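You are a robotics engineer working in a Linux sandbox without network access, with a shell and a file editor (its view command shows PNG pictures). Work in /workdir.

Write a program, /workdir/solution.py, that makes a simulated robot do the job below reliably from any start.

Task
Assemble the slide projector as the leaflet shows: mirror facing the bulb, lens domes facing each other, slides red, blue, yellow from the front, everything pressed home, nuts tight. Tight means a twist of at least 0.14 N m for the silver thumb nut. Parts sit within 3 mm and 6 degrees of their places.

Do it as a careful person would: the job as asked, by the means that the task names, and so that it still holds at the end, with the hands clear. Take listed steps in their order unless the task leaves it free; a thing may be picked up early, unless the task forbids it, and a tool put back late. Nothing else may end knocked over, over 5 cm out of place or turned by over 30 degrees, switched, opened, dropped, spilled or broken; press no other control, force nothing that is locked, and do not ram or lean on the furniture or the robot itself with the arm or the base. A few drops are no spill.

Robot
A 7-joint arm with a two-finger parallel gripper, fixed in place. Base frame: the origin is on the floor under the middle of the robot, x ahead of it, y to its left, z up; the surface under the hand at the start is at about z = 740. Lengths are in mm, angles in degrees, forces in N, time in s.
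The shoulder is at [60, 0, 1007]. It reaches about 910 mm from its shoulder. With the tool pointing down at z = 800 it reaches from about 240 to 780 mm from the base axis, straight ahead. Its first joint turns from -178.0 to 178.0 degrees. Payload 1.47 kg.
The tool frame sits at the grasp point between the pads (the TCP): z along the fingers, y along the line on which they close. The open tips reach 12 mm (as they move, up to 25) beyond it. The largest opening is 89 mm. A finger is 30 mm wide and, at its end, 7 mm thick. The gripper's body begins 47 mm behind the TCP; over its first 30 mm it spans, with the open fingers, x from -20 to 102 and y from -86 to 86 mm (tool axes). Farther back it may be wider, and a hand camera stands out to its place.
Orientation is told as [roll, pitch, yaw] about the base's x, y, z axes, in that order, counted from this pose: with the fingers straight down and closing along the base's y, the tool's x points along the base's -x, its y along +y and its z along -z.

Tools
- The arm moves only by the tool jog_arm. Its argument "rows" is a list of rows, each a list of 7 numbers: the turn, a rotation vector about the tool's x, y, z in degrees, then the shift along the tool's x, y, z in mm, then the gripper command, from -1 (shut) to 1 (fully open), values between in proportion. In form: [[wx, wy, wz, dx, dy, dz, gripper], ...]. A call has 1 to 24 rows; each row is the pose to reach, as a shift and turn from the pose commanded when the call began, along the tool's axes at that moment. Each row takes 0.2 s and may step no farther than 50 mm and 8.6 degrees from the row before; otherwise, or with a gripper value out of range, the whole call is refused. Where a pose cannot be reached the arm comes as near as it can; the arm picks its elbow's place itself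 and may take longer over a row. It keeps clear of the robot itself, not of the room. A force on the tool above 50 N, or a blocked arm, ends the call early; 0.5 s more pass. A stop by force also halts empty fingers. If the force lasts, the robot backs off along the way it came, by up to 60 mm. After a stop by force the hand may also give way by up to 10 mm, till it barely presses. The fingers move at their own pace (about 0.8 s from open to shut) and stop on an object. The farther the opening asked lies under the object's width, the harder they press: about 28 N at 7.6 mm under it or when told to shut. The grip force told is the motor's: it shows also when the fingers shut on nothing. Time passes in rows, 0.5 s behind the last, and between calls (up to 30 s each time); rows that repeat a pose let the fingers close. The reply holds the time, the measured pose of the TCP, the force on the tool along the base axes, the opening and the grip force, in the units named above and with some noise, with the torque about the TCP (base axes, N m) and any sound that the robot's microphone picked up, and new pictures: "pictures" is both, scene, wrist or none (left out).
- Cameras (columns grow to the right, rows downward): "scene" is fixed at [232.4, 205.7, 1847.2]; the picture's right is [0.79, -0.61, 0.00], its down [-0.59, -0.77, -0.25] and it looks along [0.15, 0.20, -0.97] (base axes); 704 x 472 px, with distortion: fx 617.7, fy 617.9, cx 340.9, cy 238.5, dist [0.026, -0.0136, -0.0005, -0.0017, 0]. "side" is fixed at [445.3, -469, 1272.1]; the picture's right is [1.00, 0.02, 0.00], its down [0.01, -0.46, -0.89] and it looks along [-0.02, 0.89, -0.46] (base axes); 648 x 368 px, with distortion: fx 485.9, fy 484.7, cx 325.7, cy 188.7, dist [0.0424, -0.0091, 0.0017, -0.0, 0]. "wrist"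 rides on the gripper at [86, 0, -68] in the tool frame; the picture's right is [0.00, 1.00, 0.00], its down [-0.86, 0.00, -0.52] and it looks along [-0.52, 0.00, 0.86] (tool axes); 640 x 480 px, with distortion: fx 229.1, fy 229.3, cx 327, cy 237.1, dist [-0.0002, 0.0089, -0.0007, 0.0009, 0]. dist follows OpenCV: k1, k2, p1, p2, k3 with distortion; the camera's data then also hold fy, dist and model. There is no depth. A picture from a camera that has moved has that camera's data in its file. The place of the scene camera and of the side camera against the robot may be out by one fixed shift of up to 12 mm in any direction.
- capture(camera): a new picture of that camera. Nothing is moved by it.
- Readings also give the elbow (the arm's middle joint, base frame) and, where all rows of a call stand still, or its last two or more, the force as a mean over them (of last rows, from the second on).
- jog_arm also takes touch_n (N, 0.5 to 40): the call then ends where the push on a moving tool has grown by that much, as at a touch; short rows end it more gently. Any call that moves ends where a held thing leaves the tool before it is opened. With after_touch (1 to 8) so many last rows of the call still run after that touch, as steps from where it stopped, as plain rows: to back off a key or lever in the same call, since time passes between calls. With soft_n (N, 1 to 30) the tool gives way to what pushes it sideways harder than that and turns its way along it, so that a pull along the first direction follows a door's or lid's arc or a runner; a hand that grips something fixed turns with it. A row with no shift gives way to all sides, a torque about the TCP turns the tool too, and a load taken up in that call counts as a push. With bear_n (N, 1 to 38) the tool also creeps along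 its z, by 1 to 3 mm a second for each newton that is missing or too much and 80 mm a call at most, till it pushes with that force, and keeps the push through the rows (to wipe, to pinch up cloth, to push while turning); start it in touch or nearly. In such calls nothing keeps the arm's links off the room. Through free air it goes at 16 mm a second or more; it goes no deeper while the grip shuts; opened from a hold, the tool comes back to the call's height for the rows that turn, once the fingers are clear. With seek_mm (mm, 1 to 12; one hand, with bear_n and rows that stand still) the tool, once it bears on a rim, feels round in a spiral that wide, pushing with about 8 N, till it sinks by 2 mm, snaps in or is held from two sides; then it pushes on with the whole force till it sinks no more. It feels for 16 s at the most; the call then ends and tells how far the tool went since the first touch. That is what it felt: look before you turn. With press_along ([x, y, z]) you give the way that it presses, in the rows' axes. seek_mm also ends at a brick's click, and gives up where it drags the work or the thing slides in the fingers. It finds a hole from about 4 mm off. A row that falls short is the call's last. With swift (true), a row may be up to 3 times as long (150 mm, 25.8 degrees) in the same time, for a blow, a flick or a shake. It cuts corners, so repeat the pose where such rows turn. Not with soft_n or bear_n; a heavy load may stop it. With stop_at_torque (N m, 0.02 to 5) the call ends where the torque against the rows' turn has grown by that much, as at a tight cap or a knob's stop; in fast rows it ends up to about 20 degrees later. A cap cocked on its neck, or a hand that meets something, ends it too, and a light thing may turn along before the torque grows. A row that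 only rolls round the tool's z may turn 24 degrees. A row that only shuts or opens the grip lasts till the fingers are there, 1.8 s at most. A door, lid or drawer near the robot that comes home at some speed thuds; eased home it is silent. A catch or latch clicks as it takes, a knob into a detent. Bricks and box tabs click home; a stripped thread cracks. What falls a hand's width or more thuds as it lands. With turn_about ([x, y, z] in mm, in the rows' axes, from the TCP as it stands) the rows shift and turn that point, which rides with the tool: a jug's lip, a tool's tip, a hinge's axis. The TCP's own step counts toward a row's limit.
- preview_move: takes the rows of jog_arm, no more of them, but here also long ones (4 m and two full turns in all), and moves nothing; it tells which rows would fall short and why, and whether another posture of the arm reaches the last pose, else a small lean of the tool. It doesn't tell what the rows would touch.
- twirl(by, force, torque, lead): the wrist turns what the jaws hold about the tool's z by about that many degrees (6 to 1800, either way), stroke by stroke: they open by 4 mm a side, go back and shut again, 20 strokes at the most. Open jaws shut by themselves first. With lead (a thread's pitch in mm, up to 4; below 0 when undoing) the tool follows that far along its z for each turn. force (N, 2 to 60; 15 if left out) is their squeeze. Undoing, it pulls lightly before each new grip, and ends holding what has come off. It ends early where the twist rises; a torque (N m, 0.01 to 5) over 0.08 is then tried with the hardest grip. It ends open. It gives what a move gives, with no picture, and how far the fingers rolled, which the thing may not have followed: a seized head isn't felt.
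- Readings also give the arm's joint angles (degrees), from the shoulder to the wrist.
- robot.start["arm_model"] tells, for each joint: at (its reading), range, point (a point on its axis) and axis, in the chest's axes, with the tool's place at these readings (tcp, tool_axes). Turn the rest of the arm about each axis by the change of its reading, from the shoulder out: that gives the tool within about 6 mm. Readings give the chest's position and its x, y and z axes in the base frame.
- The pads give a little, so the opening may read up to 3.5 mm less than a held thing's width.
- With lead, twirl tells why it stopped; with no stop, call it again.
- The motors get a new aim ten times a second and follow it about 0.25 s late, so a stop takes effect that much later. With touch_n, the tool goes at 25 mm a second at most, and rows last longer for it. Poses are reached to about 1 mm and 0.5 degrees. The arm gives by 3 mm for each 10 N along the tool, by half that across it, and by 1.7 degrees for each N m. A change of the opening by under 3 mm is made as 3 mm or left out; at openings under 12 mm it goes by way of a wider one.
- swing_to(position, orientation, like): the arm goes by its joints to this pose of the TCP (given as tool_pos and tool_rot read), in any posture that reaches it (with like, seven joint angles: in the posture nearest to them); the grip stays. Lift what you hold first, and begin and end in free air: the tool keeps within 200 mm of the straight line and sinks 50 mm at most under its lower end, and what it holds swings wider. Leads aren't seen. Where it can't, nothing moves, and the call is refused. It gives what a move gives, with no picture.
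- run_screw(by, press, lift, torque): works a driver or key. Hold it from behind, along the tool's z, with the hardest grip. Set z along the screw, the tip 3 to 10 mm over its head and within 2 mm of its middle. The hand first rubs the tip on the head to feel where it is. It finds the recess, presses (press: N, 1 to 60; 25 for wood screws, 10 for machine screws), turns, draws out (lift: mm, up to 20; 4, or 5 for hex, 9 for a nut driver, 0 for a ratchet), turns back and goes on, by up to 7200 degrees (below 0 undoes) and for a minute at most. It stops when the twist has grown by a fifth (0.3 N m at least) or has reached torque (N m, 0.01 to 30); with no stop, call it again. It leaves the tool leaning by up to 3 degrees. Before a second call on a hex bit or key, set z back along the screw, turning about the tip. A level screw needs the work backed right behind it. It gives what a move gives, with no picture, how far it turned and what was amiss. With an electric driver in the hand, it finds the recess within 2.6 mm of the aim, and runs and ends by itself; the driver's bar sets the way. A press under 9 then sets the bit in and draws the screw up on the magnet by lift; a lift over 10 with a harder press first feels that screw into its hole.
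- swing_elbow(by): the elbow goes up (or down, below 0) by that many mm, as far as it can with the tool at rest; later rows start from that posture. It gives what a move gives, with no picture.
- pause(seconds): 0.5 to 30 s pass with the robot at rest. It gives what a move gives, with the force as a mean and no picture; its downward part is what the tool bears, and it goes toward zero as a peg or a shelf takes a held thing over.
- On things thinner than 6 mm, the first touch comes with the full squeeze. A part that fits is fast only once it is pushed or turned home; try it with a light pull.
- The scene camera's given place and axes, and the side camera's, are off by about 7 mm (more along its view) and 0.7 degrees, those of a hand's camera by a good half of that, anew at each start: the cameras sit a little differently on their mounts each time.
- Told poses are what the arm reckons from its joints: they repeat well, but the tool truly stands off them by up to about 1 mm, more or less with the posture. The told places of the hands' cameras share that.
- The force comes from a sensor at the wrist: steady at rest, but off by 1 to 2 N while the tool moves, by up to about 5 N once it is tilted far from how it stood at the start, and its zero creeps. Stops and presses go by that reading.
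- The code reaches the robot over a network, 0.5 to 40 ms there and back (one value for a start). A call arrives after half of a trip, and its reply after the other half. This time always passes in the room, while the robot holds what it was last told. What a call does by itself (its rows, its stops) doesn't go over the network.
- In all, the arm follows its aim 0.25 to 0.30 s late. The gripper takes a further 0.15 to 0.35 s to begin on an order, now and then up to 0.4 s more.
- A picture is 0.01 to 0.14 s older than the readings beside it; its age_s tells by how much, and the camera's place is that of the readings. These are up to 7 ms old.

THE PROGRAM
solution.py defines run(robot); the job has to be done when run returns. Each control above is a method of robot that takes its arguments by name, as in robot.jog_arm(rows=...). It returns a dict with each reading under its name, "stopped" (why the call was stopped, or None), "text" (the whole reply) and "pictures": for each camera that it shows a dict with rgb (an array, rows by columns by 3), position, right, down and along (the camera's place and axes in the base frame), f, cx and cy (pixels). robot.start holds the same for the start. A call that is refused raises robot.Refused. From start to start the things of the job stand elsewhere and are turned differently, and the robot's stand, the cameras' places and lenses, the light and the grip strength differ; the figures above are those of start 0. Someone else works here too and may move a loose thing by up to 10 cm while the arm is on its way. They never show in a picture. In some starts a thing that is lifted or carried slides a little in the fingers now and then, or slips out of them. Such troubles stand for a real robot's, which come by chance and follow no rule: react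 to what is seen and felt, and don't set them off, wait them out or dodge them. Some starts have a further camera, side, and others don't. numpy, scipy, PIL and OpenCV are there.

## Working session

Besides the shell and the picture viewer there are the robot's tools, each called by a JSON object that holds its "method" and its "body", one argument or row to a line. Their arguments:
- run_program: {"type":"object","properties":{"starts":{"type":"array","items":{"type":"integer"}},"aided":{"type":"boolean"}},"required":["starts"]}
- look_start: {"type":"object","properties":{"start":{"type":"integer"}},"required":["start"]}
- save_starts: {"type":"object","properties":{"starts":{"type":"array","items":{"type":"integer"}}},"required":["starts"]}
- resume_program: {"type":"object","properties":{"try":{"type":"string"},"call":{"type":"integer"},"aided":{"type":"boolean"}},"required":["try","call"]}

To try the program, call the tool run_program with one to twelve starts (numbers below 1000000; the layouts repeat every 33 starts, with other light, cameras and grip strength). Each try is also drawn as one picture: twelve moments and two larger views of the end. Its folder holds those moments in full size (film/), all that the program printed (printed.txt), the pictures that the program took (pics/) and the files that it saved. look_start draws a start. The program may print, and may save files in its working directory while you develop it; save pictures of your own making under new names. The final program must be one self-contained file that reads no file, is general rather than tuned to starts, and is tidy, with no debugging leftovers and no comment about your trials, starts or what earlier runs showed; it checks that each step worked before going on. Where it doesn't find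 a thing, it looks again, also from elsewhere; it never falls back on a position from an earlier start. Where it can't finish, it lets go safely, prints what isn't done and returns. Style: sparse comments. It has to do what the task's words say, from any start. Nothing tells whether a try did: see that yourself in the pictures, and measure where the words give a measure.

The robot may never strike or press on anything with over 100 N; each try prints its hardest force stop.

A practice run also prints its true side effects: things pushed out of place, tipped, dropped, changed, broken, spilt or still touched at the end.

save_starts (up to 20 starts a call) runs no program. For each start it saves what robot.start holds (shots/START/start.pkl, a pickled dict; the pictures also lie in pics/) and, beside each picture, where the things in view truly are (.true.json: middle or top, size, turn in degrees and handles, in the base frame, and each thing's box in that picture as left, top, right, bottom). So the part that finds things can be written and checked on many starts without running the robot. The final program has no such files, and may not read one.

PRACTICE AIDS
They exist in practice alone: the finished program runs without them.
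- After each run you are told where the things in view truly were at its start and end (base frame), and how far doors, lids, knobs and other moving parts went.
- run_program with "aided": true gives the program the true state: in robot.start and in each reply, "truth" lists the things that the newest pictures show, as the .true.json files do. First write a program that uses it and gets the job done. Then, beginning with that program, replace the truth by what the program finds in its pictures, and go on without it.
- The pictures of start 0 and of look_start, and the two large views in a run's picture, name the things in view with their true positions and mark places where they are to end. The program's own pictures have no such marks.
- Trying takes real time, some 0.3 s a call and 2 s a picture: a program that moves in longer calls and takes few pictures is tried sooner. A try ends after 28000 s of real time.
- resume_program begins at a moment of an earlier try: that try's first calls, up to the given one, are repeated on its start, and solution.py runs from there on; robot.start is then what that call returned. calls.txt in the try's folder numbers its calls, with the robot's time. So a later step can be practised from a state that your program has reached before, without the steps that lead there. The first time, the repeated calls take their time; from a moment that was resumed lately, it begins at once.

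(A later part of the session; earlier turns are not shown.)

```bash
cd /workdir; ls runs | tail -15; grep -n "== " runs/036_start160/log.txt; sed -n '/== barrel/,$p' runs/036_start160/log.txt | cut -c1-260 | head -120
```

```text
034_start142
034_start151
035_start151
036_start151
036_start152
036_start153
036_start156
036_start157
036_start158
036_start159
036_start160
036_start161
036_start162
036_start163
036_start164
31:[42] == bulb
58:[74] == knob
85:[107] == mirror
106:[132] == lens 1
126:[153] == lens 2
146:[174] == filter
164:[193] == house
182:[213] == cowl
209:[245] == barrel
[245] == barrel
[245] take barrel 11.0 50.5 70.5 [47, 45]
[246]    >> stopped in row 20: the arm was blocked (arm near the robot's body); the commanded pose is now the measured one ['stops so far: 1']
[246] TROUBLE stopped in row 20: the arm was blocked (arm near the robot's body); the commanded pose is now the measured one
[247]    >> None ['stops so far: 1']
[248]    >> None ['stops so far: 1']
[248] travel 24 [-0.26  0.12 -0.6   0.    0.1  -0.08] [-22.  15.  72. 107. -15.  69.  84.]
[249]    >> None ['stops so far: 1']
[250]    >> None ['stops so far: 1']
[251]    >> None ['stops so far: 1']
[251] travel 22 [-0.02  0.41  0.9  -0.1  -0.1   0.12] [-34.  43.  94. 104. -43.  82. -42.]
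[251] sag 70 [-34.  43.  94. 104. -43.  82. -42.]
[252]    >> None ['stops so far: 1']
[253]    >> None ['stops so far: 1']
[253] remeasure bed [ 0.3  -0.28 -0.02] 0.54
[253] take barrel 11.0 50.5 70.5 [47, 45]
[254]    >> None ['stops so far: 1']
[255]    >> None ["out of reach, approached as far as the arm can: row 1 (row 1: the arm would meet the robot's body; short by 8.0 mm and 2.0 degrees)", 'stops so far: 1']
[255] travel 29 [ -7.48  42.74 -41.    11.57 -12.35  -5.29] [-108.  -23.  -14.  165.   -2.   79. -141.]
[255] TROUBLE the arm fell short
[256]    >> None ["out of reach, approached as far as the arm can: row 1 (row 1: the arm would meet the robot's body; short by 9.0 mm and 0.0 degrees)", 'stops so far: 1']
[257]    >> None ['stops so far: 1']
[258]    >> None ['stops so far: 1']
[258] travel 27 [-0.71 -0.27  0.08  0.2  -0.1   0.07] [-22.  14.  72. 107. -14.  69.  84.]
[259]    >> None ['stops so far: 1']
[260]    >> None ['stops so far: 1']
[261]    >> None ['stops so far: 1']
[261] travel 22 [-0.69 -0.68  0.48 -0.    0.1   0.57] [-34.  44.  95. 104. -44.  83. -41.]
[261] sag 73 [-34.  44.  95. 104. -44.  83. -41.]
[262]    >> None ['stops so far: 1']
[263]    >> None ['stops so far: 1']
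[263] remeasure bed [-0.03 -0.06 -0.02] 0.54
[263] take barrel 11.0 50.5 70.5 [47, 45]
[264]    >> None ['stops so far: 1']
[265]    >> None ["out of reach, approached as far as the arm can: row 1 (row 1: the arm would meet the robot's body; short by 6.0 mm and 2.0 degrees)", 'stops so far: 1']
[265] travel 29 [ -8.02  42.11 -40.86  11.73 -12.39  -5.35] [-109.  -23.  -13.  165.   -2.   79. -142.]
[265] TROUBLE the arm fell short
[266]    >> None ["out of reach, approached as far as the arm can: row 1 (row 1: the arm would meet the robot's body; short by 11.0 mm and 0.0 degrees)", 'stops so far: 1']
[267]    >> None ['stops so far: 1']
[268]    >> None ['stops so far: 1']
[268] travel 27 [-0.2  -0.85 -0.04 -0.   -0.3  -0.13] [-22.  15.  72. 107. -15.  69.  84.]
[269]    >> None ['stops so far: 1']
[270]    >> None ['stops so far: 1']
[271]    >> None ['stops so far: 1']
[271] travel 22 [ 0.2  -0.3  -0.24 -0.3  -0.1  -0.03] [-35.  44.  95. 104. -44.  83. -42.]
[271] sag 72 [-35.  44.  95. 104. -44.  83. -42.]
[272]    >> None ['stops so far: 1']
[273]    >> None ['stops so far: 1']
[273] remeasure bed [ 0.1  -0.03 -0.01] 0.54
[273] take barrel 11.0 50.5 70.5 [47, 45]
[274]    >> None ['stops so far: 1']
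[275]    >> None ["out of reach, approached as far as the arm can: row 1 (row 1: the arm would meet the robot's body; short by 7.0 mm and 2.0 degrees)", 'stops so far: 1']
[275] travel 29 [ -7.27  43.18 -42.28  12.08 -12.51  -5.63] [-108.  -23.  -13.  164.   -2.   79. -142.]
[275] TROUBLE the arm fell short
[276]    >> None ['stops so far: 1']
[277]    >> None ['stops so far: 1']
[278]    >> None ['stops so far: 1']
[278] travel 26 [-0.21  0.16  0.15  0.3  -0.2  -0.24] [-63. -35.  90. 106.  36.  78.  47.]
[278] sag 47 [-63. -35.  90. 106.  36.  78.  47.]
[279]    >> None ['stops so far: 1']
[280]    >> None ['stops so far: 1']
[281]    >> None ['stops so far: 1']
[282]    >> None ['stops so far: 1']
[282] travel 23 [-0.02  0.91 -0.05 -0.2  -0.    0.26] [-33.  49.  97. 104. -48.  86. -39.]
[282] sag 88 [-33.  49.  97. 104. -48.  86. -39.]
[283]    >> None ['stops so far: 1']
[284]    >> None ['stops so far: 1']
[284] remeasure bed [ 0.07  0.13 -0.03] 0.54
[284] take barrel 11.0 50.5 70.5 [47, 45]
[285]    >> None ['stops so far: 1']
[286]    >> None ["out of reach, approached as far as the arm can: row 2 (row 2: the arm would meet the robot's body; short by 30.0 mm and 8.0 degrees)", 'stops so far: 1']
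[286] travel 29 [ -8.08  43.01 -41.56  11.6  -12.33  -5.2 ] [-107.  -23.  -15.  165.   -2.   79. -141.]
[286] TROUBLE the arm fell short
[286] STOP Traceback (most recent call last):
  File "solution.py", line 2229, in run
    job.work()
    ~~~~~~~~^^
  File "solution.py", line 2210, in work
    self.attempt(step)
    ~~~~~~~~~~~~^^^^^^
  File "solution.py", line 2202, in attempt
    raise Jam(problem)
<run_path>.Jam: barrel: the arm fell short

[287]    >> None ['stops so far: 1']
[288]    >> None ['stops so far: 1']
[288] travel 32 [ 0.26  0.32 -0.43  0.19  0.    0.02] [  9. -27.  61. 136.  50.  30. -36.]
[289]    >> None ['stops so far: 1']
```

```bash
cd /workdir; wc -l src/*.py; cat src/e_arm.py
```

```text
   258 src/a_geom.py
   155 src/b_models.py
   210 src/c_view.py
   444 src/d_sight.py
   176 src/e_arm.py
    51 src/f_steps.py
   339 src/g_plan.py
   602 src/h_job.py
  2235 total
# ---------------------------------------------------------------- the arm

DOWN = np.diag([-1.0, 1, -1])
FULL_OPENING = 88.8
MAX_STRETCH = 645


def reading_pose(reading):
    return pose(reading['tool_pos'], Rotation.from_euler('xyz', reading['tool_rot'], degrees=True).as_matrix() @ DOWN)


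def between(A, B, share):
    turn = rotvec(B[:3, :3] @ A[:3, :3].T)
    return pose(A[:3, 3] + share * (B[:3, 3] - A[:3, 3]), rot(turn, share) @ A[:3, :3])


def line(A, B, step=40.0, turn=7.5):
    """Evenly spaced poses after A up to B."""
    n = max(norm(B[:3, 3] - A[:3, 3]) / step, norm(rotvec(B[:3, :3] @ A[:3, :3].T)) / turn)
    n = max(1, int(np.ceil(n)))
    return [between(A, B, k / n) for k in range(1, n + 1)]


def wrist_of(T):
    return T[..., :3, 3] - 247 * T[..., :3, 2]


class Kinematics:
    def __init__(self, start):
        model = start['arm_model']
        chest = pose(start['chest position'], np.array(start['chest axes']).T)
        self.zero, self.limits = np.array(model['at']), np.array(model['range'])
        self.points, self.axes = apply(chest, model['point']), unit(np.array(model['axis']) @ chest[:3, :3].T)
        self.tool = chest @ pose(model['tcp'], orthonormal(np.array(model['tool_axes']).T))
        self.shoulder = self.points[1]

    def forward(self, q):
        """The tool's pose, and a point and the axis of each joint."""
        R, t = np.eye(3), np.zeros(3)
        points, axes = np.empty((7, 3)), np.empty((7, 3))
        for i, angle in enumerate(q - self.zero):
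            points[i], axes[i] = R @ self.points[i] + t, R @ self.axes[i]
            R = R @ rot(self.axes[i], angle)
            t = points[i] - R @ self.points[i]
        return pose(t, R) @ self.tool, points, axes

    def bearing(self, point):
        return heading(point - self.shoulder)

    def stretch(self, T):
        """The least distance from shoulder to wrist with the tool at T."""
        rel, z = wrist_of(T) - self.shoulder, T[..., :3, 2]
        return np.hypot((rel * z).sum(-1), norm(np.cross(rel, z), axis=-1) - 76)

    def roll(self, T):
        """About the last joint's angle with the tool at T."""
        x, z = T[..., :3, 0], T[..., :3, 2]
        return wrap(self.bearing(wrist_of(T)) - heading(x + z * x[..., 2:] / (1.001 - z[..., 2:])))

    def strain(self, T, rise=0):
        """A quick measure of how awkward tool poses are for the arm."""
        stretch = np.maximum(self.stretch(T), self.stretch(shifted(T, rise * Z)))
        tilt = np.degrees(np.arccos(np.clip(-T[..., 2, 2], -1, 1)))
        cost = (tilt / 25) ** 2 + (np.maximum(stretch - 610, 0) / 25) ** 2 + (self.roll(T) / 150) ** 6
        return np.where((stretch > MAX_STRETCH) | (tilt > 80), np.inf, cost)

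    def posture(self, T, near=0):
        """Rough joint angles for a tool pose with the elbow up, the last one within half a turn of `near`."""
        roll = np.clip(near + wrap(self.roll(T) - near), -160, 160)
        return np.array([self.bearing(wrist_of(T)), 30, 0, 95, 0, 50, roll])

    def solve(self, T, seed=None):
        """Joint angles for a tool pose, elbow up and clear of the limits, or None."""
        if self.stretch(T) > MAX_STRETCH:
            return None
        q = self.posture(T) if seed is None else seed
        low, high = self.limits[:, 0] + 6, self.limits[:, 1] - 6
        low[3] = 28
        for i in range(40):
            now, points, axes = self.forward(q)
            turn = cv2.Rodrigues(T[:3, :3] @ now[:3, :3].T)[0][:, 0]
            error = np.r_[T[:3, 3] - now[:3, 3], 200 * turn]
            if norm(error) < 0.5 and i > 6:
                return q
            J = np.vstack([np.cross(axes, now[:3, 3] - points).T, 200 * axes.T])
            inverse = J.T @ np.linalg.inv(J @ J.T + 30 * np.eye(6))
            wish = -q * [0, 0, 0.4, 0, 0.1, 0, 0] * (i < 6)
            step = np.degrees(inverse @ error) + wish - inverse @ J @ wish
            q = np.clip(q + step * min(1, 25 / max(np.abs(step).max(), 1e-9)), low, high)
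        return None


class Arm:
    def __init__(self, robot):
        self.robot, self.reading = robot, robot.start
        self.kin = Kinematics(robot.start)
        self.opening, self.snapped = FULL_OPENING, False

    @property
    def T(self):
        return reading_pose(self.reading)

    @property
    def joints(self):
        return np.array(self.reading['joint angles'])

    @property
    def width(self):
        return self.reading['grip_width']

    @property
    def force(self):
        return np.array(self.reading['contact_force'])

    @property
    def holds_something(self):
        return self.width > self.opening + (3 if self.opening else 1)

    def call(self, name, **arguments):
        self.reading = getattr(self.robot, name)(**arguments)
        self.snapped |= any(line.startswith('heard') and 'snap' in line for line in self.reading['text'].splitlines())
        return self.reading['stopped']

    def follow(self, path, origin=None, **options):
        """Runs through tool poses, reckoned from `origin` or the measured pose. Returns why it was stopped."""
        path = list(path)
        while path:
            here, origin = self.T if origin is None else origin, None
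            rows, last = [], np.zeros(6)
            grip = float(np.clip(2 * self.opening / FULL_OPENING - 1, -1, 1))
            while path and len(rows) < 24 and norm(last[:3]) < 120:
                rel = inv(here) @ path[0]
                step = np.r_[rotvec(rel[:3, :3]), rel[:3, 3]] - last
                excess = max(norm(step[:3]) / 8.4, norm(step[3:]) / 49)
                last = last + step / (1 if excess <= 1 else np.ceil(excess))
                rows.append([*map(float, last), grip])
                if excess <= 1:
                    path.pop(0)
            stopped = self.call('jog_arm', rows=rows, **options)
            if stopped:
                return stopped
            miss = untwist(inv(here @ twist(np.roll(last, 3))) @ self.T)
            if path and (norm(miss[:3]) > 20 or norm(miss[3:]) > 7):
                return 'the arm fell short'
        return None

    def move(self, T, step=40.0, **options):
        return self.follow(line(self.T, T, step), **options)

    def lift_elbow(self):
        """Brings the elbow back up if it has drifted to one side."""
        joints = self.kin.solve(self.T)
        sag = 0 if joints is None else self.kin.forward(joints)[1][3, 2] - self.kin.forward(self.joints)[1][3, 2]
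        log('sag', round(sag), self.joints.round()) if sag > 25 else None
        return self.call('swing_elbow', by=float(sag)) if sag > 25 else None

    def grip(self, opening):
        self.opening = opening
        return self.follow([self.T])

    def descend(self, goal, heights, touch):
        """Sinks through the heights over a pose until a touch, averaging out the servo error on the first three."""
        origin = self.T
        for k, height in enumerate(heights[:3], 2):
            T = shifted(goal, height * Z)
            stopped = self.follow(line(origin, T, 5), origin, touch_n=touch)
            if stopped:
                return stopped
            origin = between(T, self.T, 1 / k)
        return self.follow([shifted(goal, height * Z) for height in heights[3:]], origin, touch_n=touch)

    def bear(self, force, aside=(0, 0, 0), **options):
        """Pushes straight down with a force."""
        return self.follow([shifted(self.T, aside)] * 6, bear_n=force, press_along=(-self.T[2, :3]).tolist(), **options)
```

```bash
cd /workdir; cat src/g_plan.py
```

```text
# ---------------------------------------------------------------- grips and clearance

# Ways to pinch each part: closing direction, width, the point between the pads, and a handicap.
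PINCHES = {
    'bulb': [(Y, 23.4, (0, 0, 42), 0), (Y, 23.4, (0, 0, 34), 0.3), (Y, 23.4, (0, 0, 22), 1.5),
             (Z, 57, (0, 0, 28.5), 2), (Y, 12, (0, 0, -5), 3)],
    'knob': [(Y, 27.5, (0, 0, 13), 0)],
    'mirror': [(Y, 55.8, (0, 0, 50), 0), (X, 7.8, (0, 0, 54), 1)],
    'lens': [(Y, 55.8, (0, 0, 50), 0), (X, 7.8, (0, 0, 54), 2)],
    'filter': [(Y, 55.8, (0, 0, 50), 0), (X, 7.8, (0, 0, 54), 1)],
    'house': [(Y, 76.5, (-3, 0, 62), 0)] + [(Y, 76.5, (x, 0, 62), 2.5) for x in (-30, 25)]
             + [(rot(Z, a) @ X, 34, (CHIMNEY_X, 0, 89), 3 + abs(a) / 30) for a in range(-45, 46, 15)],
    'cowl': [(Y, 41, (0, 0, 12), 0)],
    'barrel': [(Z, 68, (0, 0, 0), 0), (Y, 50.5, (0, 0, 22), 0.3), (Y, 46.6, (0, 0, -28), 3)],
    'strap': [(X, 22, (0, y, 5), abs(y) / 60) for y in (-28, 0, 28)],
    'nut': [(Y, 21.6, (0, 0, 10), 0)],
    'carrier': [(Y, 73.6, (0, 0, 34), 0), (X, 9.9, (0, 29, 36), 1.5), (X, 9.9, (0, -29, 36), 1.5)],
    'slide': [(X, 3, (0, 0, 44), 0), (Y, 49.8, (0, 0, 42), 2)],
}
PICK_GAPS, PLACE_GAPS = (10, 6, 3.5), (4,)
TIP_HEIGHT = 1.4


class Hold:
    """A grip on a part: the tool's pose in the part's frame, and the least height of the tips over the ground."""

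    def __init__(self, T, width, cost, floor=TIP_HEIGHT):
        self.T, self.width, self.cost, self.floor = T, width, cost, floor


def weakness(shape, T, width, least=2.5, grain=2):
    """How poorly the pads bear on a shape with the tool at T."""
    pad = np.mgrid[-14:15:grain, :1, -37:0:grain].reshape(3, -1).T
    sunk = [apply(T, pad + (0, side * (width / 2 - 1), tip_length(width))) for side in (-1, 1)]
    depth = np.array([shape.depths(points).min(1) for points in sunk])
    touching = pad[(depth < min(depth.min() + 0.15, 0)).all(0)]
    if len(touching) < 3 or depth.min() < -1.8:
        return np.inf
    x, _, z = touching.mean(0)
    margin = min(15 - abs(x), -z, 9)
    if margin <= least or hand_shape(round(width + 8)).depths(apply(inv(T), shape.skin[::3])).min() < 1.5:
        return np.inf
    return 3 / norm(touching.std(0)) + 6 / margin


@lru_cache(None)
def holds(name, fine=False):
    """The grips that give the pads enough to bear on: the usual ones, or those and many odd ones all over the part."""
    shape, pinches, rng = shape_of(name), PINCHES[kind_of(name).split()[-1]], np.random.default_rng(0)
    found = list(holds(name)) if fine else []
    for closing, width, point, handicap in pinches:
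        top = X if closing is Z else Z
        signs = (1,) if name in ROUND and closing is not Z else (1, -1)
        leans = (0,) if closing is Z else range(-135, 136, 15)
        variants = [(lean, bite, aside, abs(aside) / 16) for lean in leans for bite in (-3, 0, 3, 6, 9, 13)
                    for aside in ((0, 8) if 0 < abs(lean) < 75 else (0,))]
        if fine:
            variants = rng.uniform((leans[0], -3, -28, 2), (leans[-1], 24, 28, 2), (2400 // len(pinches), 4))
        for lean, bite, aside, oddness in variants:
            z = rot(closing, lean) @ -top
            x = np.cross(closing, z)
            upward = x if x @ top >= 0 else -x
            T = pose(point + z * (bite - tip_length(width)) + aside * upward, np.c_[x, closing, z])
            cost = handicap + oddness + weakness(shape, T, width)
            found += [Hold(T @ pose(R=rot(Z, 90 - 90 * sign)), width, cost) for sign in signs if cost < np.inf]
    return found


def skimming_holds(space, name, source, fine):
    """Grips on a part that lies low, with the finger tips right down at the ground."""
    found, floor = [], -0.4 if name in SLIDES else 1
    for hold in holds(name, fine):
        lack = floor - space.height(source @ hold.T, hold.width) if abs(source[2, :3] @ hold.T[:3, 1]) < 0.3 else 0
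        if 0 < lack < 25:
            T = inv(source) @ shifted(source @ hold.T, lack * Z)
            found.append(Hold(T, hold.width, 4 + weakness(shape_of(name), T, hold.width, 1, 1), floor - 0.1))
    return [hold for hold in found if hold.cost < np.inf]


def likenesses(name, T):
    """The poses in which a part looks the same as at T."""
    angles = range(0, 360, 15) if name in ROUND else (0, 180) if name in TWO_WAY else (0,)
    return np.array([T @ pose(R=rot(Z, a)) for a in angles])


class Space:
    """The room that the known bodies leave to the hand."""

    def __init__(self, world, kin, *without):
        self.world, self.kin = world, kin
        points = np.concatenate([apply(b.T, b.shape.skin) for b in world.without(*without)] + [np.zeros((1, 3))])
        self.points = np.float32(points[points[:, 2] > world.ground(points, -1) + 2.5])

    def gap(self, shape, T, limit=12):
        """The distance from a shape at T to the nearest body, up to the limit."""
        near = self.points[self.points[:, 2] > apply(T, shape.corners)[:, 2].min() - limit]
        local = (near - np.float32(T[:3, 3])) @ np.float32(T[:3, :3])
        local = local[(np.abs(local - shape.middle) < shape.size / 2 + limit).all(1)]
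        return shape.depths(local).min(initial=limit)

    def height(self, T, width):
        """How far the hand is over the ground."""
        hand = hand_shape(round(width))
        corners = apply(T, (hand.centre[:, None] + CUBE * hand.half[:, None]).reshape(-1, 3))
        return (corners[:, 2] - self.world.ground(corners)).min()

    def snags(self, T):
        """How often the hand has failed at about this pose."""
        return sum(norm((T - S)[:3, 3]) < 8 and abs(T[:3, 1] @ S[:3, 1]) > 0.8 for S in self.world.snags)

    def rate(self, T, hold, rise, gaps):
        """The cost of coming down to T with open fingers, and the best opening for it."""
        best = (np.inf, None)
        for gap in gaps:
            opening = min(hold.width + 2 * gap, FULL_OPENING)
            room = gap * all(self.height(T, width) >= hold.floor for width in (hold.width, opening))
            for up, width in ((0, opening), (0, hold.width), (12, opening), (25, opening), (45, opening)):
                if room > 1.2:
                    room = min(room, self.gap(hand_shape(round(width)), shifted(T, up * Z), gap))
            if room > 1.2 and 4 / room < best[0]:
                best = (4 / room, opening)
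            if room >= gap:
                break
        if best[1] and any(self.kin.solve(shifted(T, up * Z)) is None for up in (0, rise)):
            return np.inf, None
        return best[0] + 1.5 * self.snags(T), best[1]

    def best(self, hold, poses, rise, gaps, bound=np.inf):
        """The cheapest of a part's poses for a grip: cost, that pose and the opening."""
        best, strains = (bound, None, None), self.kin.strain(poses @ hold.T, rise)
        for i in np.argsort(strains):
            if strains[i] + 4 / gaps[0] >= best[0]:
                break
            cost, opening = self.rate(poses[i] @ hold.T, hold, rise, gaps)
            if strains[i] + cost < best[0]:
                best = (strains[i] + cost, poses[i], opening)
        return best


class Goal:
    """Poses that a part may be taken to, the height from which it comes down, and whether the tool must be plumb."""

    def __init__(self, poses, rise=HOVER, plumb=False):
        self.poses, self.rise, self.plumb = poses, rise, plumb


class Plan:
    """A move of a part; `rack` is the step that puts it into a rack, if it goes to one."""

    def __init__(self, cost, hold, source, opening, target):
        self.cost, self.hold, self.source, self.opening, self.target = cost, hold, source, opening, target
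        self.rack = None


class Picking:
    """The ways to pick up a part that lies at `source`."""

    def __init__(self, space, name, source, fine=False):
        self.space, self.name, self.source = space, name, source
        self.sources = likenesses(name, source) if name in ROUND else source[None]
        self.holds = holds(name, fine)
        if name not in ROUND and (fine or abs(source[2, 2]) < 0.7):
            self.holds = self.holds + skimming_holds(space, name, source, fine)
        self.tools = np.array([hold.T for hold in self.holds])[:, None]
        self.least = space.kin.strain(self.sources @ self.tools, HOVER).min(1) + [hold.cost for hold in self.holds]
        self.pick = lru_cache(None)(self.pick)

    def pick(self, hold):
        """The cost of a grip, the part's pose for it and the opening; no opening if the part is in the way itself."""
        cost, source, opening = self.space.best(hold, self.sources, HOVER, PICK_GAPS, 30)
        if opening and abs((source @ hold.T)[2, 1]) > 0.14:
            passing = [apply(inv(hold.T), shape_of(self.name).skin - up * source[2, :3]) for up in (5, 10, 15, 25, 40)]
            if hand_shape(round(opening)).depths(np.concatenate(passing)).min() < 1:
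                opening = None
        return cost, source, opening

    def move(self, goal, bound=40):
        """The best plan for taking the part to a goal, or None."""
        least, best = self.least + self.space.kin.strain(goal.poses @ self.tools, goal.rise).min(1), None
        least[goal.plumb & (self.tools[:, 0, 2, 2] > -0.999)] = np.inf
        for i in np.argsort(least):
            if least[i] + 1.4 >= bound:
                break
            hold = self.holds[i]
            pick, source, opening = self.pick(hold)
            if opening:
                place, target, _ = self.space.best(hold, goal.poses, goal.rise, PLACE_GAPS, bound - hold.cost - pick)
                if target is not None:
                    bound = hold.cost + pick + place
                    best = Plan(bound, hold, source, opening, target)
        return best

    def detour(self, goal=None, bound=np.inf):
        """A move to a rack or a free place from which the part can be taken on to the goal, or None."""
        for poses, rack in shelters(self.space, self.name, self.source[:3, 3]):
            plans = [self.move(Goal(likenesses(self.name, T) if self.name in ROUND else T[None])) for T in poses]
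            best = None
            for first in sorted(filter(None, plans), key=lambda plan: plan.cost):
                cost = first.cost / 2
                if goal:
                    second = Picking(self.space, self.name, first.target).move(goal, min(bound - cost, 40))
                    cost += second.cost if second else np.inf
                if cost < bound:
                    best, bound, first.rack = first, cost, rack
            if best:
                return best
        return None

    def escape(self):
        """A move after which the part can be stood up, else one to any open place as it lies now, or None."""
        space, name, here = self.space, self.name, self.source[:3, 3]
        standing = [T for poses, _ in shelters(space, name, here) for T in poses if T[2, 2] > 0.9]
        plan = self.detour(Goal(np.array(standing))) if standing else None
        for poses in itertools.islice(parkings(space, name, self.source[:3, :3], here), 1, 5):
            plan = plan or self.move(Goal(poses))
        return plan


def shelters(space, name, near):
    """Where a part may wait, best first: its possible poses at each place, and the step if that is a rack."""
    world = space.world
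    for step in free_racks(world, name):
        yield np.array([step.place(world) @ pose(R=R) for R in (UPRIGHT, HALF_TURN)]), step
    for R in attitudes(name, True):
        if R is not UPRIGHT or name not in PLATES + ('bulb',):
            yield from ((poses, None) for poses in itertools.islice(parkings(space, name, R, near), 6))


def parkings(space, name, R, near):
    """For open places within easy reach, the poses in which a part turned by R stands free there."""
    world, shape, shoulder = space.world, shape_of(name), space.kin.shoulder * (1, 1, 0)
    grid = np.mgrid[-800:800:15, -800:800:15, :1].reshape(3, -1).T + shoulder
    awkward = np.abs(norm(grid - shoulder, axis=1) - 490) - 120
    room = cKDTree(space.points[:, :2]).query(grid[:, :2])[0]
    merit = np.minimum(room - shape.reach, 70) - 0.12 * norm((grid - near)[:, :2], axis=1) - np.maximum(awkward, 0) / 2
    free = (awkward < 180) & (room > shape.size.min() / 2 + 10)
    free &= world.on_table(grid, 25) & (world.ground(grid) < BED_Z)
    yaws, used = [0] if name in ROUND and abs(R[2, 2]) > 0.9 else range(0, 360, 30), []
    for place in grid[free][np.argsort(-merit[free])][:600]:
        if all(norm(place - other) > 60 for other in used):
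            poses = [world.resting(name, rot(Z, yaw) @ R, place, world.ground(place)) for yaw in yaws]
            poses = [T for T in poses
                     if world.on_table(apply(T, shape.corners), 12).all() and space.gap(shape, T) >= 10]
            if poses:
                used.append(place)
                yield np.array(poses)


def shove(space, body, length=30):
    """The tool poses between which the shut fingers push a part into more open room, or None."""
    world, hand, skin = space.world, hand_shape(0), apply(body.T, body.shape.skin[::3])

    def merit(angle):
        rooms = [space.gap(body.shape, shifted(body.T, far * rot(Z, angle) @ X), 15) for far in (6, 12, 18, length)]
        return 3 * min(rooms + [2]) + rooms[-1]

    heights = np.arange(skin[:, 2].min() + 1, skin[:, 2].max() - 1, 2)
    for angle in sorted(range(0, 360, 15), key=merit, reverse=True)[:12]:
        way, outward = rot(Z, angle) @ X, rot(Z, space.kin.bearing(body.middle))
        if not world.on_table(body.middle + length * way, 30):
            continue
        for tilt, height, yaw in itertools.product((0, 25), heights, (90, -90, 0, 180)):
            R = outward @ rot(Y, -tilt) @ outward.T @ rot(Z, angle + yaw) @ DOWN
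            T = pose(np.r_[body.middle[:2], height] - tip_length(0) * R[:, 2], R)
            while hand.depths(apply(inv(T), skin)).min() < 2.5:
                T = shifted(T, -2 * way)
            path = [shifted(T, by) for by in (HOVER * Z, 15 * Z, *np.outer(range(0, length + 1, 5), way))]
            if (all(space.height(P, 0) > 0.5 and space.gap(hand, P) > 1.2 for P in path) and not space.snags(T)
                    and all(space.kin.strain(P, HOVER) < 4 for P in (T, path[-1]))):
                return T, path[-1]
    return None


def route(space, start, joints, goal, width, load=None):
    """Tool poses from start to goal, over a height at which hand and load stay clear, or None."""
    kin, shapes = space.kin, [(hand_shape(round(width)), np.eye(4))] + ([load] if load else [])

    def raised(T, z):
        up = shifted(T, Z * max(0, z - T[2, 3]))
        for _ in range(30):
            if kin.stretch(up) < max(MAX_STRETCH - 12, kin.stretch(T)) + 0.5:
                break
            up = shifted(up, 4 * unit((kin.shoulder - up[:3, 3]) * (1, 1, 0)))
        return up

    def room(T):
        return min(space.gap(shape, T @ at, 15) for shape, at in shapes)

    tightest = max(min(room(start), room(goal)) - 1, 2)
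    for seed, z in itertools.product((joints, kin.posture(start, joints[6])), (0, 880, 920, 960, 1000, 1050)):
        first, last = raised(start, z), raised(goal, z)
        a, b = kin.solve(first, seed), kin.solve(last)
        if a is None or b is None:
            continue
        change = untwist(inv(first) @ last)
        if norm(change[:3]) < 150 and norm(change[3:]) < 30 and abs(a - b)[6] < 90:
            middle = line(first, last, 15, 4)
        else:
            middle = [kin.forward(q)[0] for q in np.linspace(a, b, int(np.abs(b - a).max() / 1.5) + 2)[1:-1]] + [last]
        lowest = min(start[2, 3], goal[2, 3]) - 25
        if all(T[2, 3] > lowest and room(T) >= (15 if z else tightest) for T in middle[::2]):
            return line(start, first) * (first is not start) + thinned(first, middle) + line(last, goal)
    return None


def thinned(start, poses):
    kept = [start]
    for T, following in zip(poses, poses[1:]):
        step = untwist(inv(kept[-1]) @ following)
        if norm(step[:3]) > 46 or norm(step[3:]) > 8:
            kept.append(T)
    return kept[1:] + poses[-1:]


def fingertip_pose(kin, point, R):
    """The most upright tool pose, rolled much as R, that sets the shut tips' lowest edge on a point, or None."""
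    upright, across, rated = aligning(R[:, 2], -Z) @ R, rot(Z, kin.bearing(point)) @ -Y, []
    for tilt, roll in itertools.product(range(0, 50, 8), range(-90, 91, 30)):
        R = rot(across, tilt) @ upright @ rot(Z, roll)
        edge = np.r_[np.clip(-20 * R[2, :2], -1, 1) * (15, 7), tip_length(0)]
        T = pose(point - R @ edge, R)
        rated.append((kin.strain(T, 30) + tilt / 4 + abs(roll) / 90, T))
    return next((T for _, T in sorted(rated, key=lambda r: r[0]) if kin.solve(shifted(T, 30 * Z)) is not None), None)


def viewpoint(space, point, distance, roll, width=FULL_OPENING):
    """A clear tool pose from which the hand camera sees a point, the camera `roll` round from the far side."""
    outward = rot(Z, space.kin.bearing(point))
    for farther, tilt in itertools.product((0, 40, 90), (0, 12, 24, 36, 48)):
        R = outward @ rot(Y, -tilt) @ rot(Z, 180 + roll) @ DOWN
        T = pose(point - R @ (30, 0, distance + farther), R)
        if (space.kin.stretch(T) < MAX_STRETCH - 10 and space.gap(hand_shape(round(width)), T, 25) >= 25
                and space.kin.solve(T) is not None):
            return T
    return None
```

```bash
cd /workdir; sed -n 1,330p src/h_job.py
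```

```text
# ---------------------------------------------------------------- the job

class Trouble(Exception):
    """Something went wrong that another try may put right."""


class Jam(Exception):
    """Something went wrong that further tries will not put right."""


LOOSE_PARTS = ('house', 'barrel', 'carrier', 'cowl', 'bulb', 'knob') + NUTS
IN_HAND, SEATED, FIXED = (1.5, 0.25, 1.0, 0.5, 3, 0.5), (2, 2, 1, 2, 2, 2), (2, 2, 0.2, 0.1, 0.1, 0.04)
HOST_PLAY = {'house': (2, 2, 0.3, 0.2, 0.2, 0.3), 'carrier': (2, 2, 0.3, 0.2, 0.5, 0.3)}
# How far the bright side or the dome lies out of a plate's middle, and the views that show it.
TELLTALES = {'mirror': (3.8, (-70, 70)), 'lens': (7, (0,))}


class Job:
    def __init__(self, robot):
        self.arm, self.world, self.camera = Arm(robot), World(None), Camera()
        self.kin, self.faults = self.arm.kin, (Trouble, robot.Refused)
        self.held = self.hold = self.grip = None
        self.bearing = self.kin.bearing(self.arm.T[:3, 3])
        self.lost, self.done, self.doubts = set(), [], []

    @property
    def edge_on(self):
        """Whether the hand holds a slide by its faces; the camera then can't tell how it has slid or swung."""
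        return self.held in SLIDES and self.hold.width < 10

    def space(self, *without):
        return Space(self.world, self.kin, *without)

    def check(self, stopped):
        if stopped:
            raise Trouble(stopped)

    def check_hold(self):
        if 'left the tool' in (self.arm.reading['stopped'] or '') or not self.arm.holds_something:
            raise Trouble('it slipped out of the fingers')

    def travel(self, goal):
        arm = self.arm
        load = self.held and (shape_of(self.held), self.grip)
        path = route(self.space(self.held), arm.T, arm.joints, goal, max(arm.width, arm.opening), load)
        if path is None:
            raise Trouble('no clear way for the hand')
        self.check(arm.follow(path))
        log('travel', len(path), untwist(inv(goal) @ arm.T), arm.joints.round())
        if norm(untwist(inv(goal) @ arm.T)) > 8:
            raise Trouble('the arm fell short')
        self.check(arm.lift_elbow())

    def rise(self, height=HOVER):
        return self.arm.move(shifted(self.arm.T, height * Z), step=15)

    # Looking

    def look(self):
        arm = self.arm
        arm.follow([arm.T], pictures='wrist')
        return View(arm.reading['pictures']['wrist'], self.camera, arm.T, arm.width)

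    def look_at(self, point, distance, rolls):
        views, space = [], self.space(self.held)
        for roll in rolls:
            T = viewpoint(space, point, distance, roll)
            if T is not None and (not self.held or space.gap(shape_of(self.held), T @ self.grip, 25) >= 25):
                self.travel(T)
                views.append(self.look())
        return views

    def wide_views(self, turns=(-32, 0, 32)):
        views = []
        for turn in turns:
            outward = rot(Z, self.bearing + turn)
            self.travel(pose(self.kin.shoulder + outward @ (510, 0, 0), outward @ rot(Y, -35) @ HALF_TURN @ DOWN))
            views.append(self.look())
        return views

    def near_views(self, roll=80):
        places = sorted((body.middle for body in self.world.slabs), key=self.kin.bearing)
        return [view for side, row in ((-roll, places[::-1]), (roll, places)) for x, y, _ in row
                for view in self.look_at(np.array([x, y, TABLE_Z + 20]), 170, [side])]

    def survey(self):
        """Finds the table and everything on it, and calibrates the hand camera on the way."""
        arm = self.arm
        points = table_points(View(arm.robot.start['pictures']['scene'], Camera()))
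        self.bearing = self.kin.bearing(np.median(points[norm(points[:, :2], axis=1) < 900], 0))
        arm.move(pose(np.r_[arm.T[:2, 3], 1000], arm.T[:3, :3]))
        for turns, roll in (((-32, 0, 32), 80), ((-45, -15, 15, 45), 50), ((-38, 6, 38), 110)):
            views = self.wide_views(turns)
            table = cv2.convexHull(np.float32(np.concatenate([table_points(view) for view in views])[:, :2]))[:, 0]
            world = self.world = World(table)
            world.find_leaflet(world.evidence(views))
            world.find_boards(views)
            world.put(world.find_bed(world.evidence(views)))
            world.put(world.search('house', world.evidence(views)))
            near = self.near_views(roll)
            views += near
            fit(world.without('leaflet'), views, world.without(), (8, 6, 4, 3), calibrate=True)
            world.align_leaflet(views)
            world.find_racked(world.evidence(near))
            fit(world.without('leaflet'), views, world.without(), calibrate=True)
            log('fixtures', {b.name: round(agreement(b, views, world.without()), 2) for b in world.without()})
            if all(agreement(body, views, world.without()) > 0.3 for body in world.slabs):
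                break
            self.camera.offset = np.eye(4)
        else:
            raise Jam('the bed and the boards were not found')
        for name in LOOSE_PARTS:
            seen = [Body(name, body.T, body.play) for body in world.without() if body.name == name]
            world.put(world.search(name, world.evidence(views, name), seen))
            log('found', name, np.array(world[name].scores), world[name].middle, angle_between(world[name].T[:3, 2], Z).round(1))
        fit(world.without('leaflet'), views, world.without(), (2, 1.5), calibrate=True)
        log('camera', untwist(self.camera.offset))
        keep('survey', views, world)

    def spot(self, name, views):
        """Measures a part where it is expected, and tells whether it is there."""
        world, evidence = self.world, self.world.evidence(views, name)
        for variants in (rivals, jitters) if views else ():
            body = world.judge(variants(Body(name, world[name].T, STILL)), evidence, (8, 5, 3, 2, 1.5, 1.5))
            log('spot', name, body.change, np.array(body.scores))
            keep(name, views, world)
            if max(body.score, body.match) > 0.45:
                world.put(body)
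                return True
        return False

    def find(self, name):
        """Looks for a part around its last place, then all over the table."""
        world, last = self.world, self.world[name].T
        place = np.r_[world[name].middle[:2], TABLE_Z + 20]
        seats = free_racks(world, name) + [s for s in STEPS if s.name == name and s.host in ['bed'] + self.done]
        self.arm.opening = FULL_OPENING
        for roll, region in ((60, dict(around=place, radius=150)), (80, {}), (120, {})):
            views = self.look_at(place, 190, (-roll, roll)) if region else self.near_views(roll) + self.wide_views()
            for slab in world.slabs:
                if not region or norm(slab.middle - place) < slab.shape.reach + 30:
                    self.remeasure(slab.name, views)
            guesses = [Body(name, last, STILL)] + [Body(name, step.place(world), RACKED) for step in seats]
            body = views and world.search(name, world.evidence(views, name), guesses, True, **region)
            if not body:
                continue
            log('find', name, np.array(body.scores), body.middle, body.T[2, :3])
            world.put(body)
            keep('find ' + name, views, world)
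            close = self.look_at(body.middle, 80 + body.shape.reach, (-70, 70))
            evidence = world.evidence(close + views[:2], name)
            guesses = [Body(name, body.T, body.play)] + world.tumbles(name, evidence, body.middle)
            body = world.search(name, evidence, guesses, True, around=body.middle, radius=body.shape.reach / 2 + 10)
            log('find close', name, np.array(body.scores), body.middle, body.T[2, :3])
            world.put(nearest_twin(body, last) if name in PLATES else body)
            in_seat = body.match > 0.3 and any(step.is_met(world, world[name].T) for step in seats)
            if self.spot(name, close) or in_seat:
                self.lost.discard(name)
                world.misses = []
                return
            world.misses.append(body.middle)
        raise Trouble('it was not found')

    def remeasure(self, name, views, *guesses):
        """Follows a host, with all that sits on it, to where the views show it. Tells whether they do."""
        world = self.world
        near = jitters(Body(name, world[name].T, FLAT if name in FIXTURES else SEATED), 5)
        body = views and best_fit(near + list(guesses), views, world.without(self.held, *self.lost), 0.03)
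        log('remeasure', name, body and body.middle - world[name].middle, body and round(body.match, 2))
        if body and body.match > 0.22:
            world.carry(body)
            return True
        return False

    def find_host(self, name):
        """Looks afresh, from two sides, for the thing that a part is to go onto."""
        world, place = self.world, self.world[name].middle
        slab = world.hosts.get(name, name)
        views = self.look_at(place, 200, (-70, 70))
        if not self.remeasure(slab, views) and views and slab == 'bed':
            bare = World(world.table, world.without('bed', self.held, *world.hosts))
            self.remeasure(slab, views, bare.find_bed(bare.evidence(views), around=place, radius=160))
        if name != slab:
            self.remeasure(name, views)

    def check_facing(self, name):
        """Looks which way a standing lens's dome, or the mirror's bright side, faces."""
        world, body = self.world, Body(name, self.world[name].T, RACKED)
        offset, sides = TELLTALES[kind_of(name)]
        edge_on = wrap(2 * (heading(body.T[:3, 1]) - self.kin.bearing(body.middle))) / 2
        views = self.look_at(apply(body.T, 30 * Z), 90, [edge_on + side for side in sides])
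        if len(views) < len(sides):
            return
        fit([body], views, world.without())

        def score(T):
            view = max(views, key=lambda view: apply(inv(T), view.eye)[0])
            sign = view.lab[..., 0] / 8 if name == 'mirror' else world.evidence([view], name)[0][MATERIAL['glass']]
            return sample(sign, view.project(apply(T, [(offset, y, 30) for y in range(-6, 7, 2)]))[0]).mean()

        about = body.T @ pose(R=HALF_TURN)
        log('facing', name, score(body.T), score(about), [apply(inv(body.T), view.eye).round() for view in views])
        keep(name + ' facing', views, world)
        if score(about) > score(body.T) + 0.5:
            world.put(Body(name, about))

    # Picking up

    def take(self, name, plan):
        """Grips a part. Gives up, with the hand clear, if the part isn't where the plan has it."""
        arm, world, width = self.arm, self.world, plan.hold.width
        planned = world[name]
        on_part = inv(planned.T) @ plan.source @ plan.hold.T
        log('take', name, round(plan.cost, 1), plan.hold.width, plan.opening, [round(angle_between((T @ plan.hold.T)[:3, 2], -Z)) for T in (plan.source, plan.target)])
        arm.opening = plan.opening
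        self.travel(shifted(planned.T @ on_part, HOVER * Z))
        if not self.spot(name, [self.look()]):
            self.lost.add(name)
            return False
        if np.abs(untwist(inv(planned.T) @ world[name].T)).max() > 4:
            return False
        grasp = world[name].T @ on_part
        if plan.hold.floor < TIP_HEIGHT:
            grasp[2, 3] += plan.hold.floor - self.space(name).height(grasp, width)
        arm.descend(grasp, (35, 22, 12, 9, 6, 4, 2, 0), 6)
        log('down', untwist(inv(grasp) @ arm.T), arm.force)
        blocked = arm.T[2, 3] - grasp[2, 3] > 2.5
        if not blocked:
            arm.grip(width - 10 if width > 20 else 0)
            log('grip', plan.hold.width, arm.width, arm.reading['finger_force'], arm.force, untwist(inv(grasp) @ arm.T))
            if -3.5 < arm.width - width < 2 and arm.holds_something:
                self.held, self.hold, self.grip = name, plan.hold, inv(plan.hold.T)
                return True
            arm.grip(plan.opening)
        self.rise()
        world.snags.append(grasp)
        if blocked:
            self.lost.update([name] + self.neighbours(name))
        return False

    def neighbours(self, name):
        """The loose parts near a part, nearest first."""
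        world = self.world
        gaps = {other: norm(world[other].middle - world[name].middle) - world[other].shape.reach
                for other in LOOSE_PARTS if other != name and other not in self.done}
        return [other for other in sorted(gaps, key=gaps.get) if gaps[other] < 110]

    def picking(self, name, fine=False, *without):
        return Picking(self.space(name, *without), name, self.world[name].T, fine)

    def choose(self, name, goal, easy):
        """The next move: the part to take, the plan for it if any, and whether that leads straight to the goal."""
        picking = lru_cache(None)(self.picking)

        def clearing(helps):
            for other in self.neighbours(name):
                aside = helps(other) and picking(other).detour()
                if aside:
                    return other, aside, False

        for fine in (False, True):
            plan = picking(name, fine).move(goal)
            if plan and plan.cost < easy:
                return name, plan, True
            move = not plan and clearing(lambda other: picking(name, fine, other).move(goal))
            if move:
                return move
            first_leg = picking(name, fine).detour(goal, plan.cost if plan else np.inf)
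            if first_leg or plan:
                return name, first_leg or plan, not first_leg
            move = clearing(lambda other: picking(name, fine, other).detour(goal))
            if move:
                return move
        return name, picking(name, True).escape(), False

    def dislodge(self, name):
        """Pushes a part that the fingers can't get round to a more open place."""
        arm, stroke = self.arm, shove(self.space(name), self.world[name])
        self.lost.add(name)
        if not stroke:
            raise Trouble('it cannot be reached')
        arm.opening = 0
        self.travel(shifted(stroke[0], HOVER * Z))
        if not arm.descend(stroke[0], (35, 22, 12, 9, 6, 4, 2, 0), 4):
            arm.move(stroke[1], step=3, touch_n=2.5)
        log('shove', (stroke[1] - stroke[0])[:3, 3], (stroke[1] - arm.T)[:3, 3], arm.force)
        self.world.snags.append(stroke[0])
        arm.move(between(arm.T, stroke[0], 0.1))
        self.rise()

    def fetch(self, name, goal):
        """Takes a part with a grip that suits the goal, regripping or clearing the way if need be."""
        easy = 12
        for _ in range(7):
            self.find_lost()
            if kind_of(name) in TELLTALES and self.world[name].T[2, 2] > 0.95:
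                self.check_facing(name)
            part, plan, straight = self.choose(name, goal, easy)
            if not plan:
                self.dislodge(part)
            elif self.take(part, plan):
                self.check(self.rise())
                if straight:
                    return plan
                self.put_aside(plan.target, plan.rack)
                easy = np.inf if part == name else easy
        raise Trouble('it could not be picked up')

    def find_lost(self):
        while self.lost:
            self.find(min(self.lost))

    # Putting down

    def put_aside(self, target, rack):
        """Puts the held part into a rack, or down on a free place."""
        log('aside', self.held, target[:3, 3], rack and 'rack')
        if rack:
            seat = inv(self.world[rack.host].T) @ target
            self.insert(rack, seat)
            target = self.world[rack.host].T @ seat
        else:
            self.travel(shifted(target, 25 * Z) @ inv(self.grip))
            self.measure_grip(self.look())
            self.arm.descend(target @ inv(self.grip), (18, 13, 9, *np.arange(7, -6, -1.5)), 3.5)
            self.check_hold()
            if not plausibility(Body(self.held, target)):
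                self.lost.add(self.held)
```

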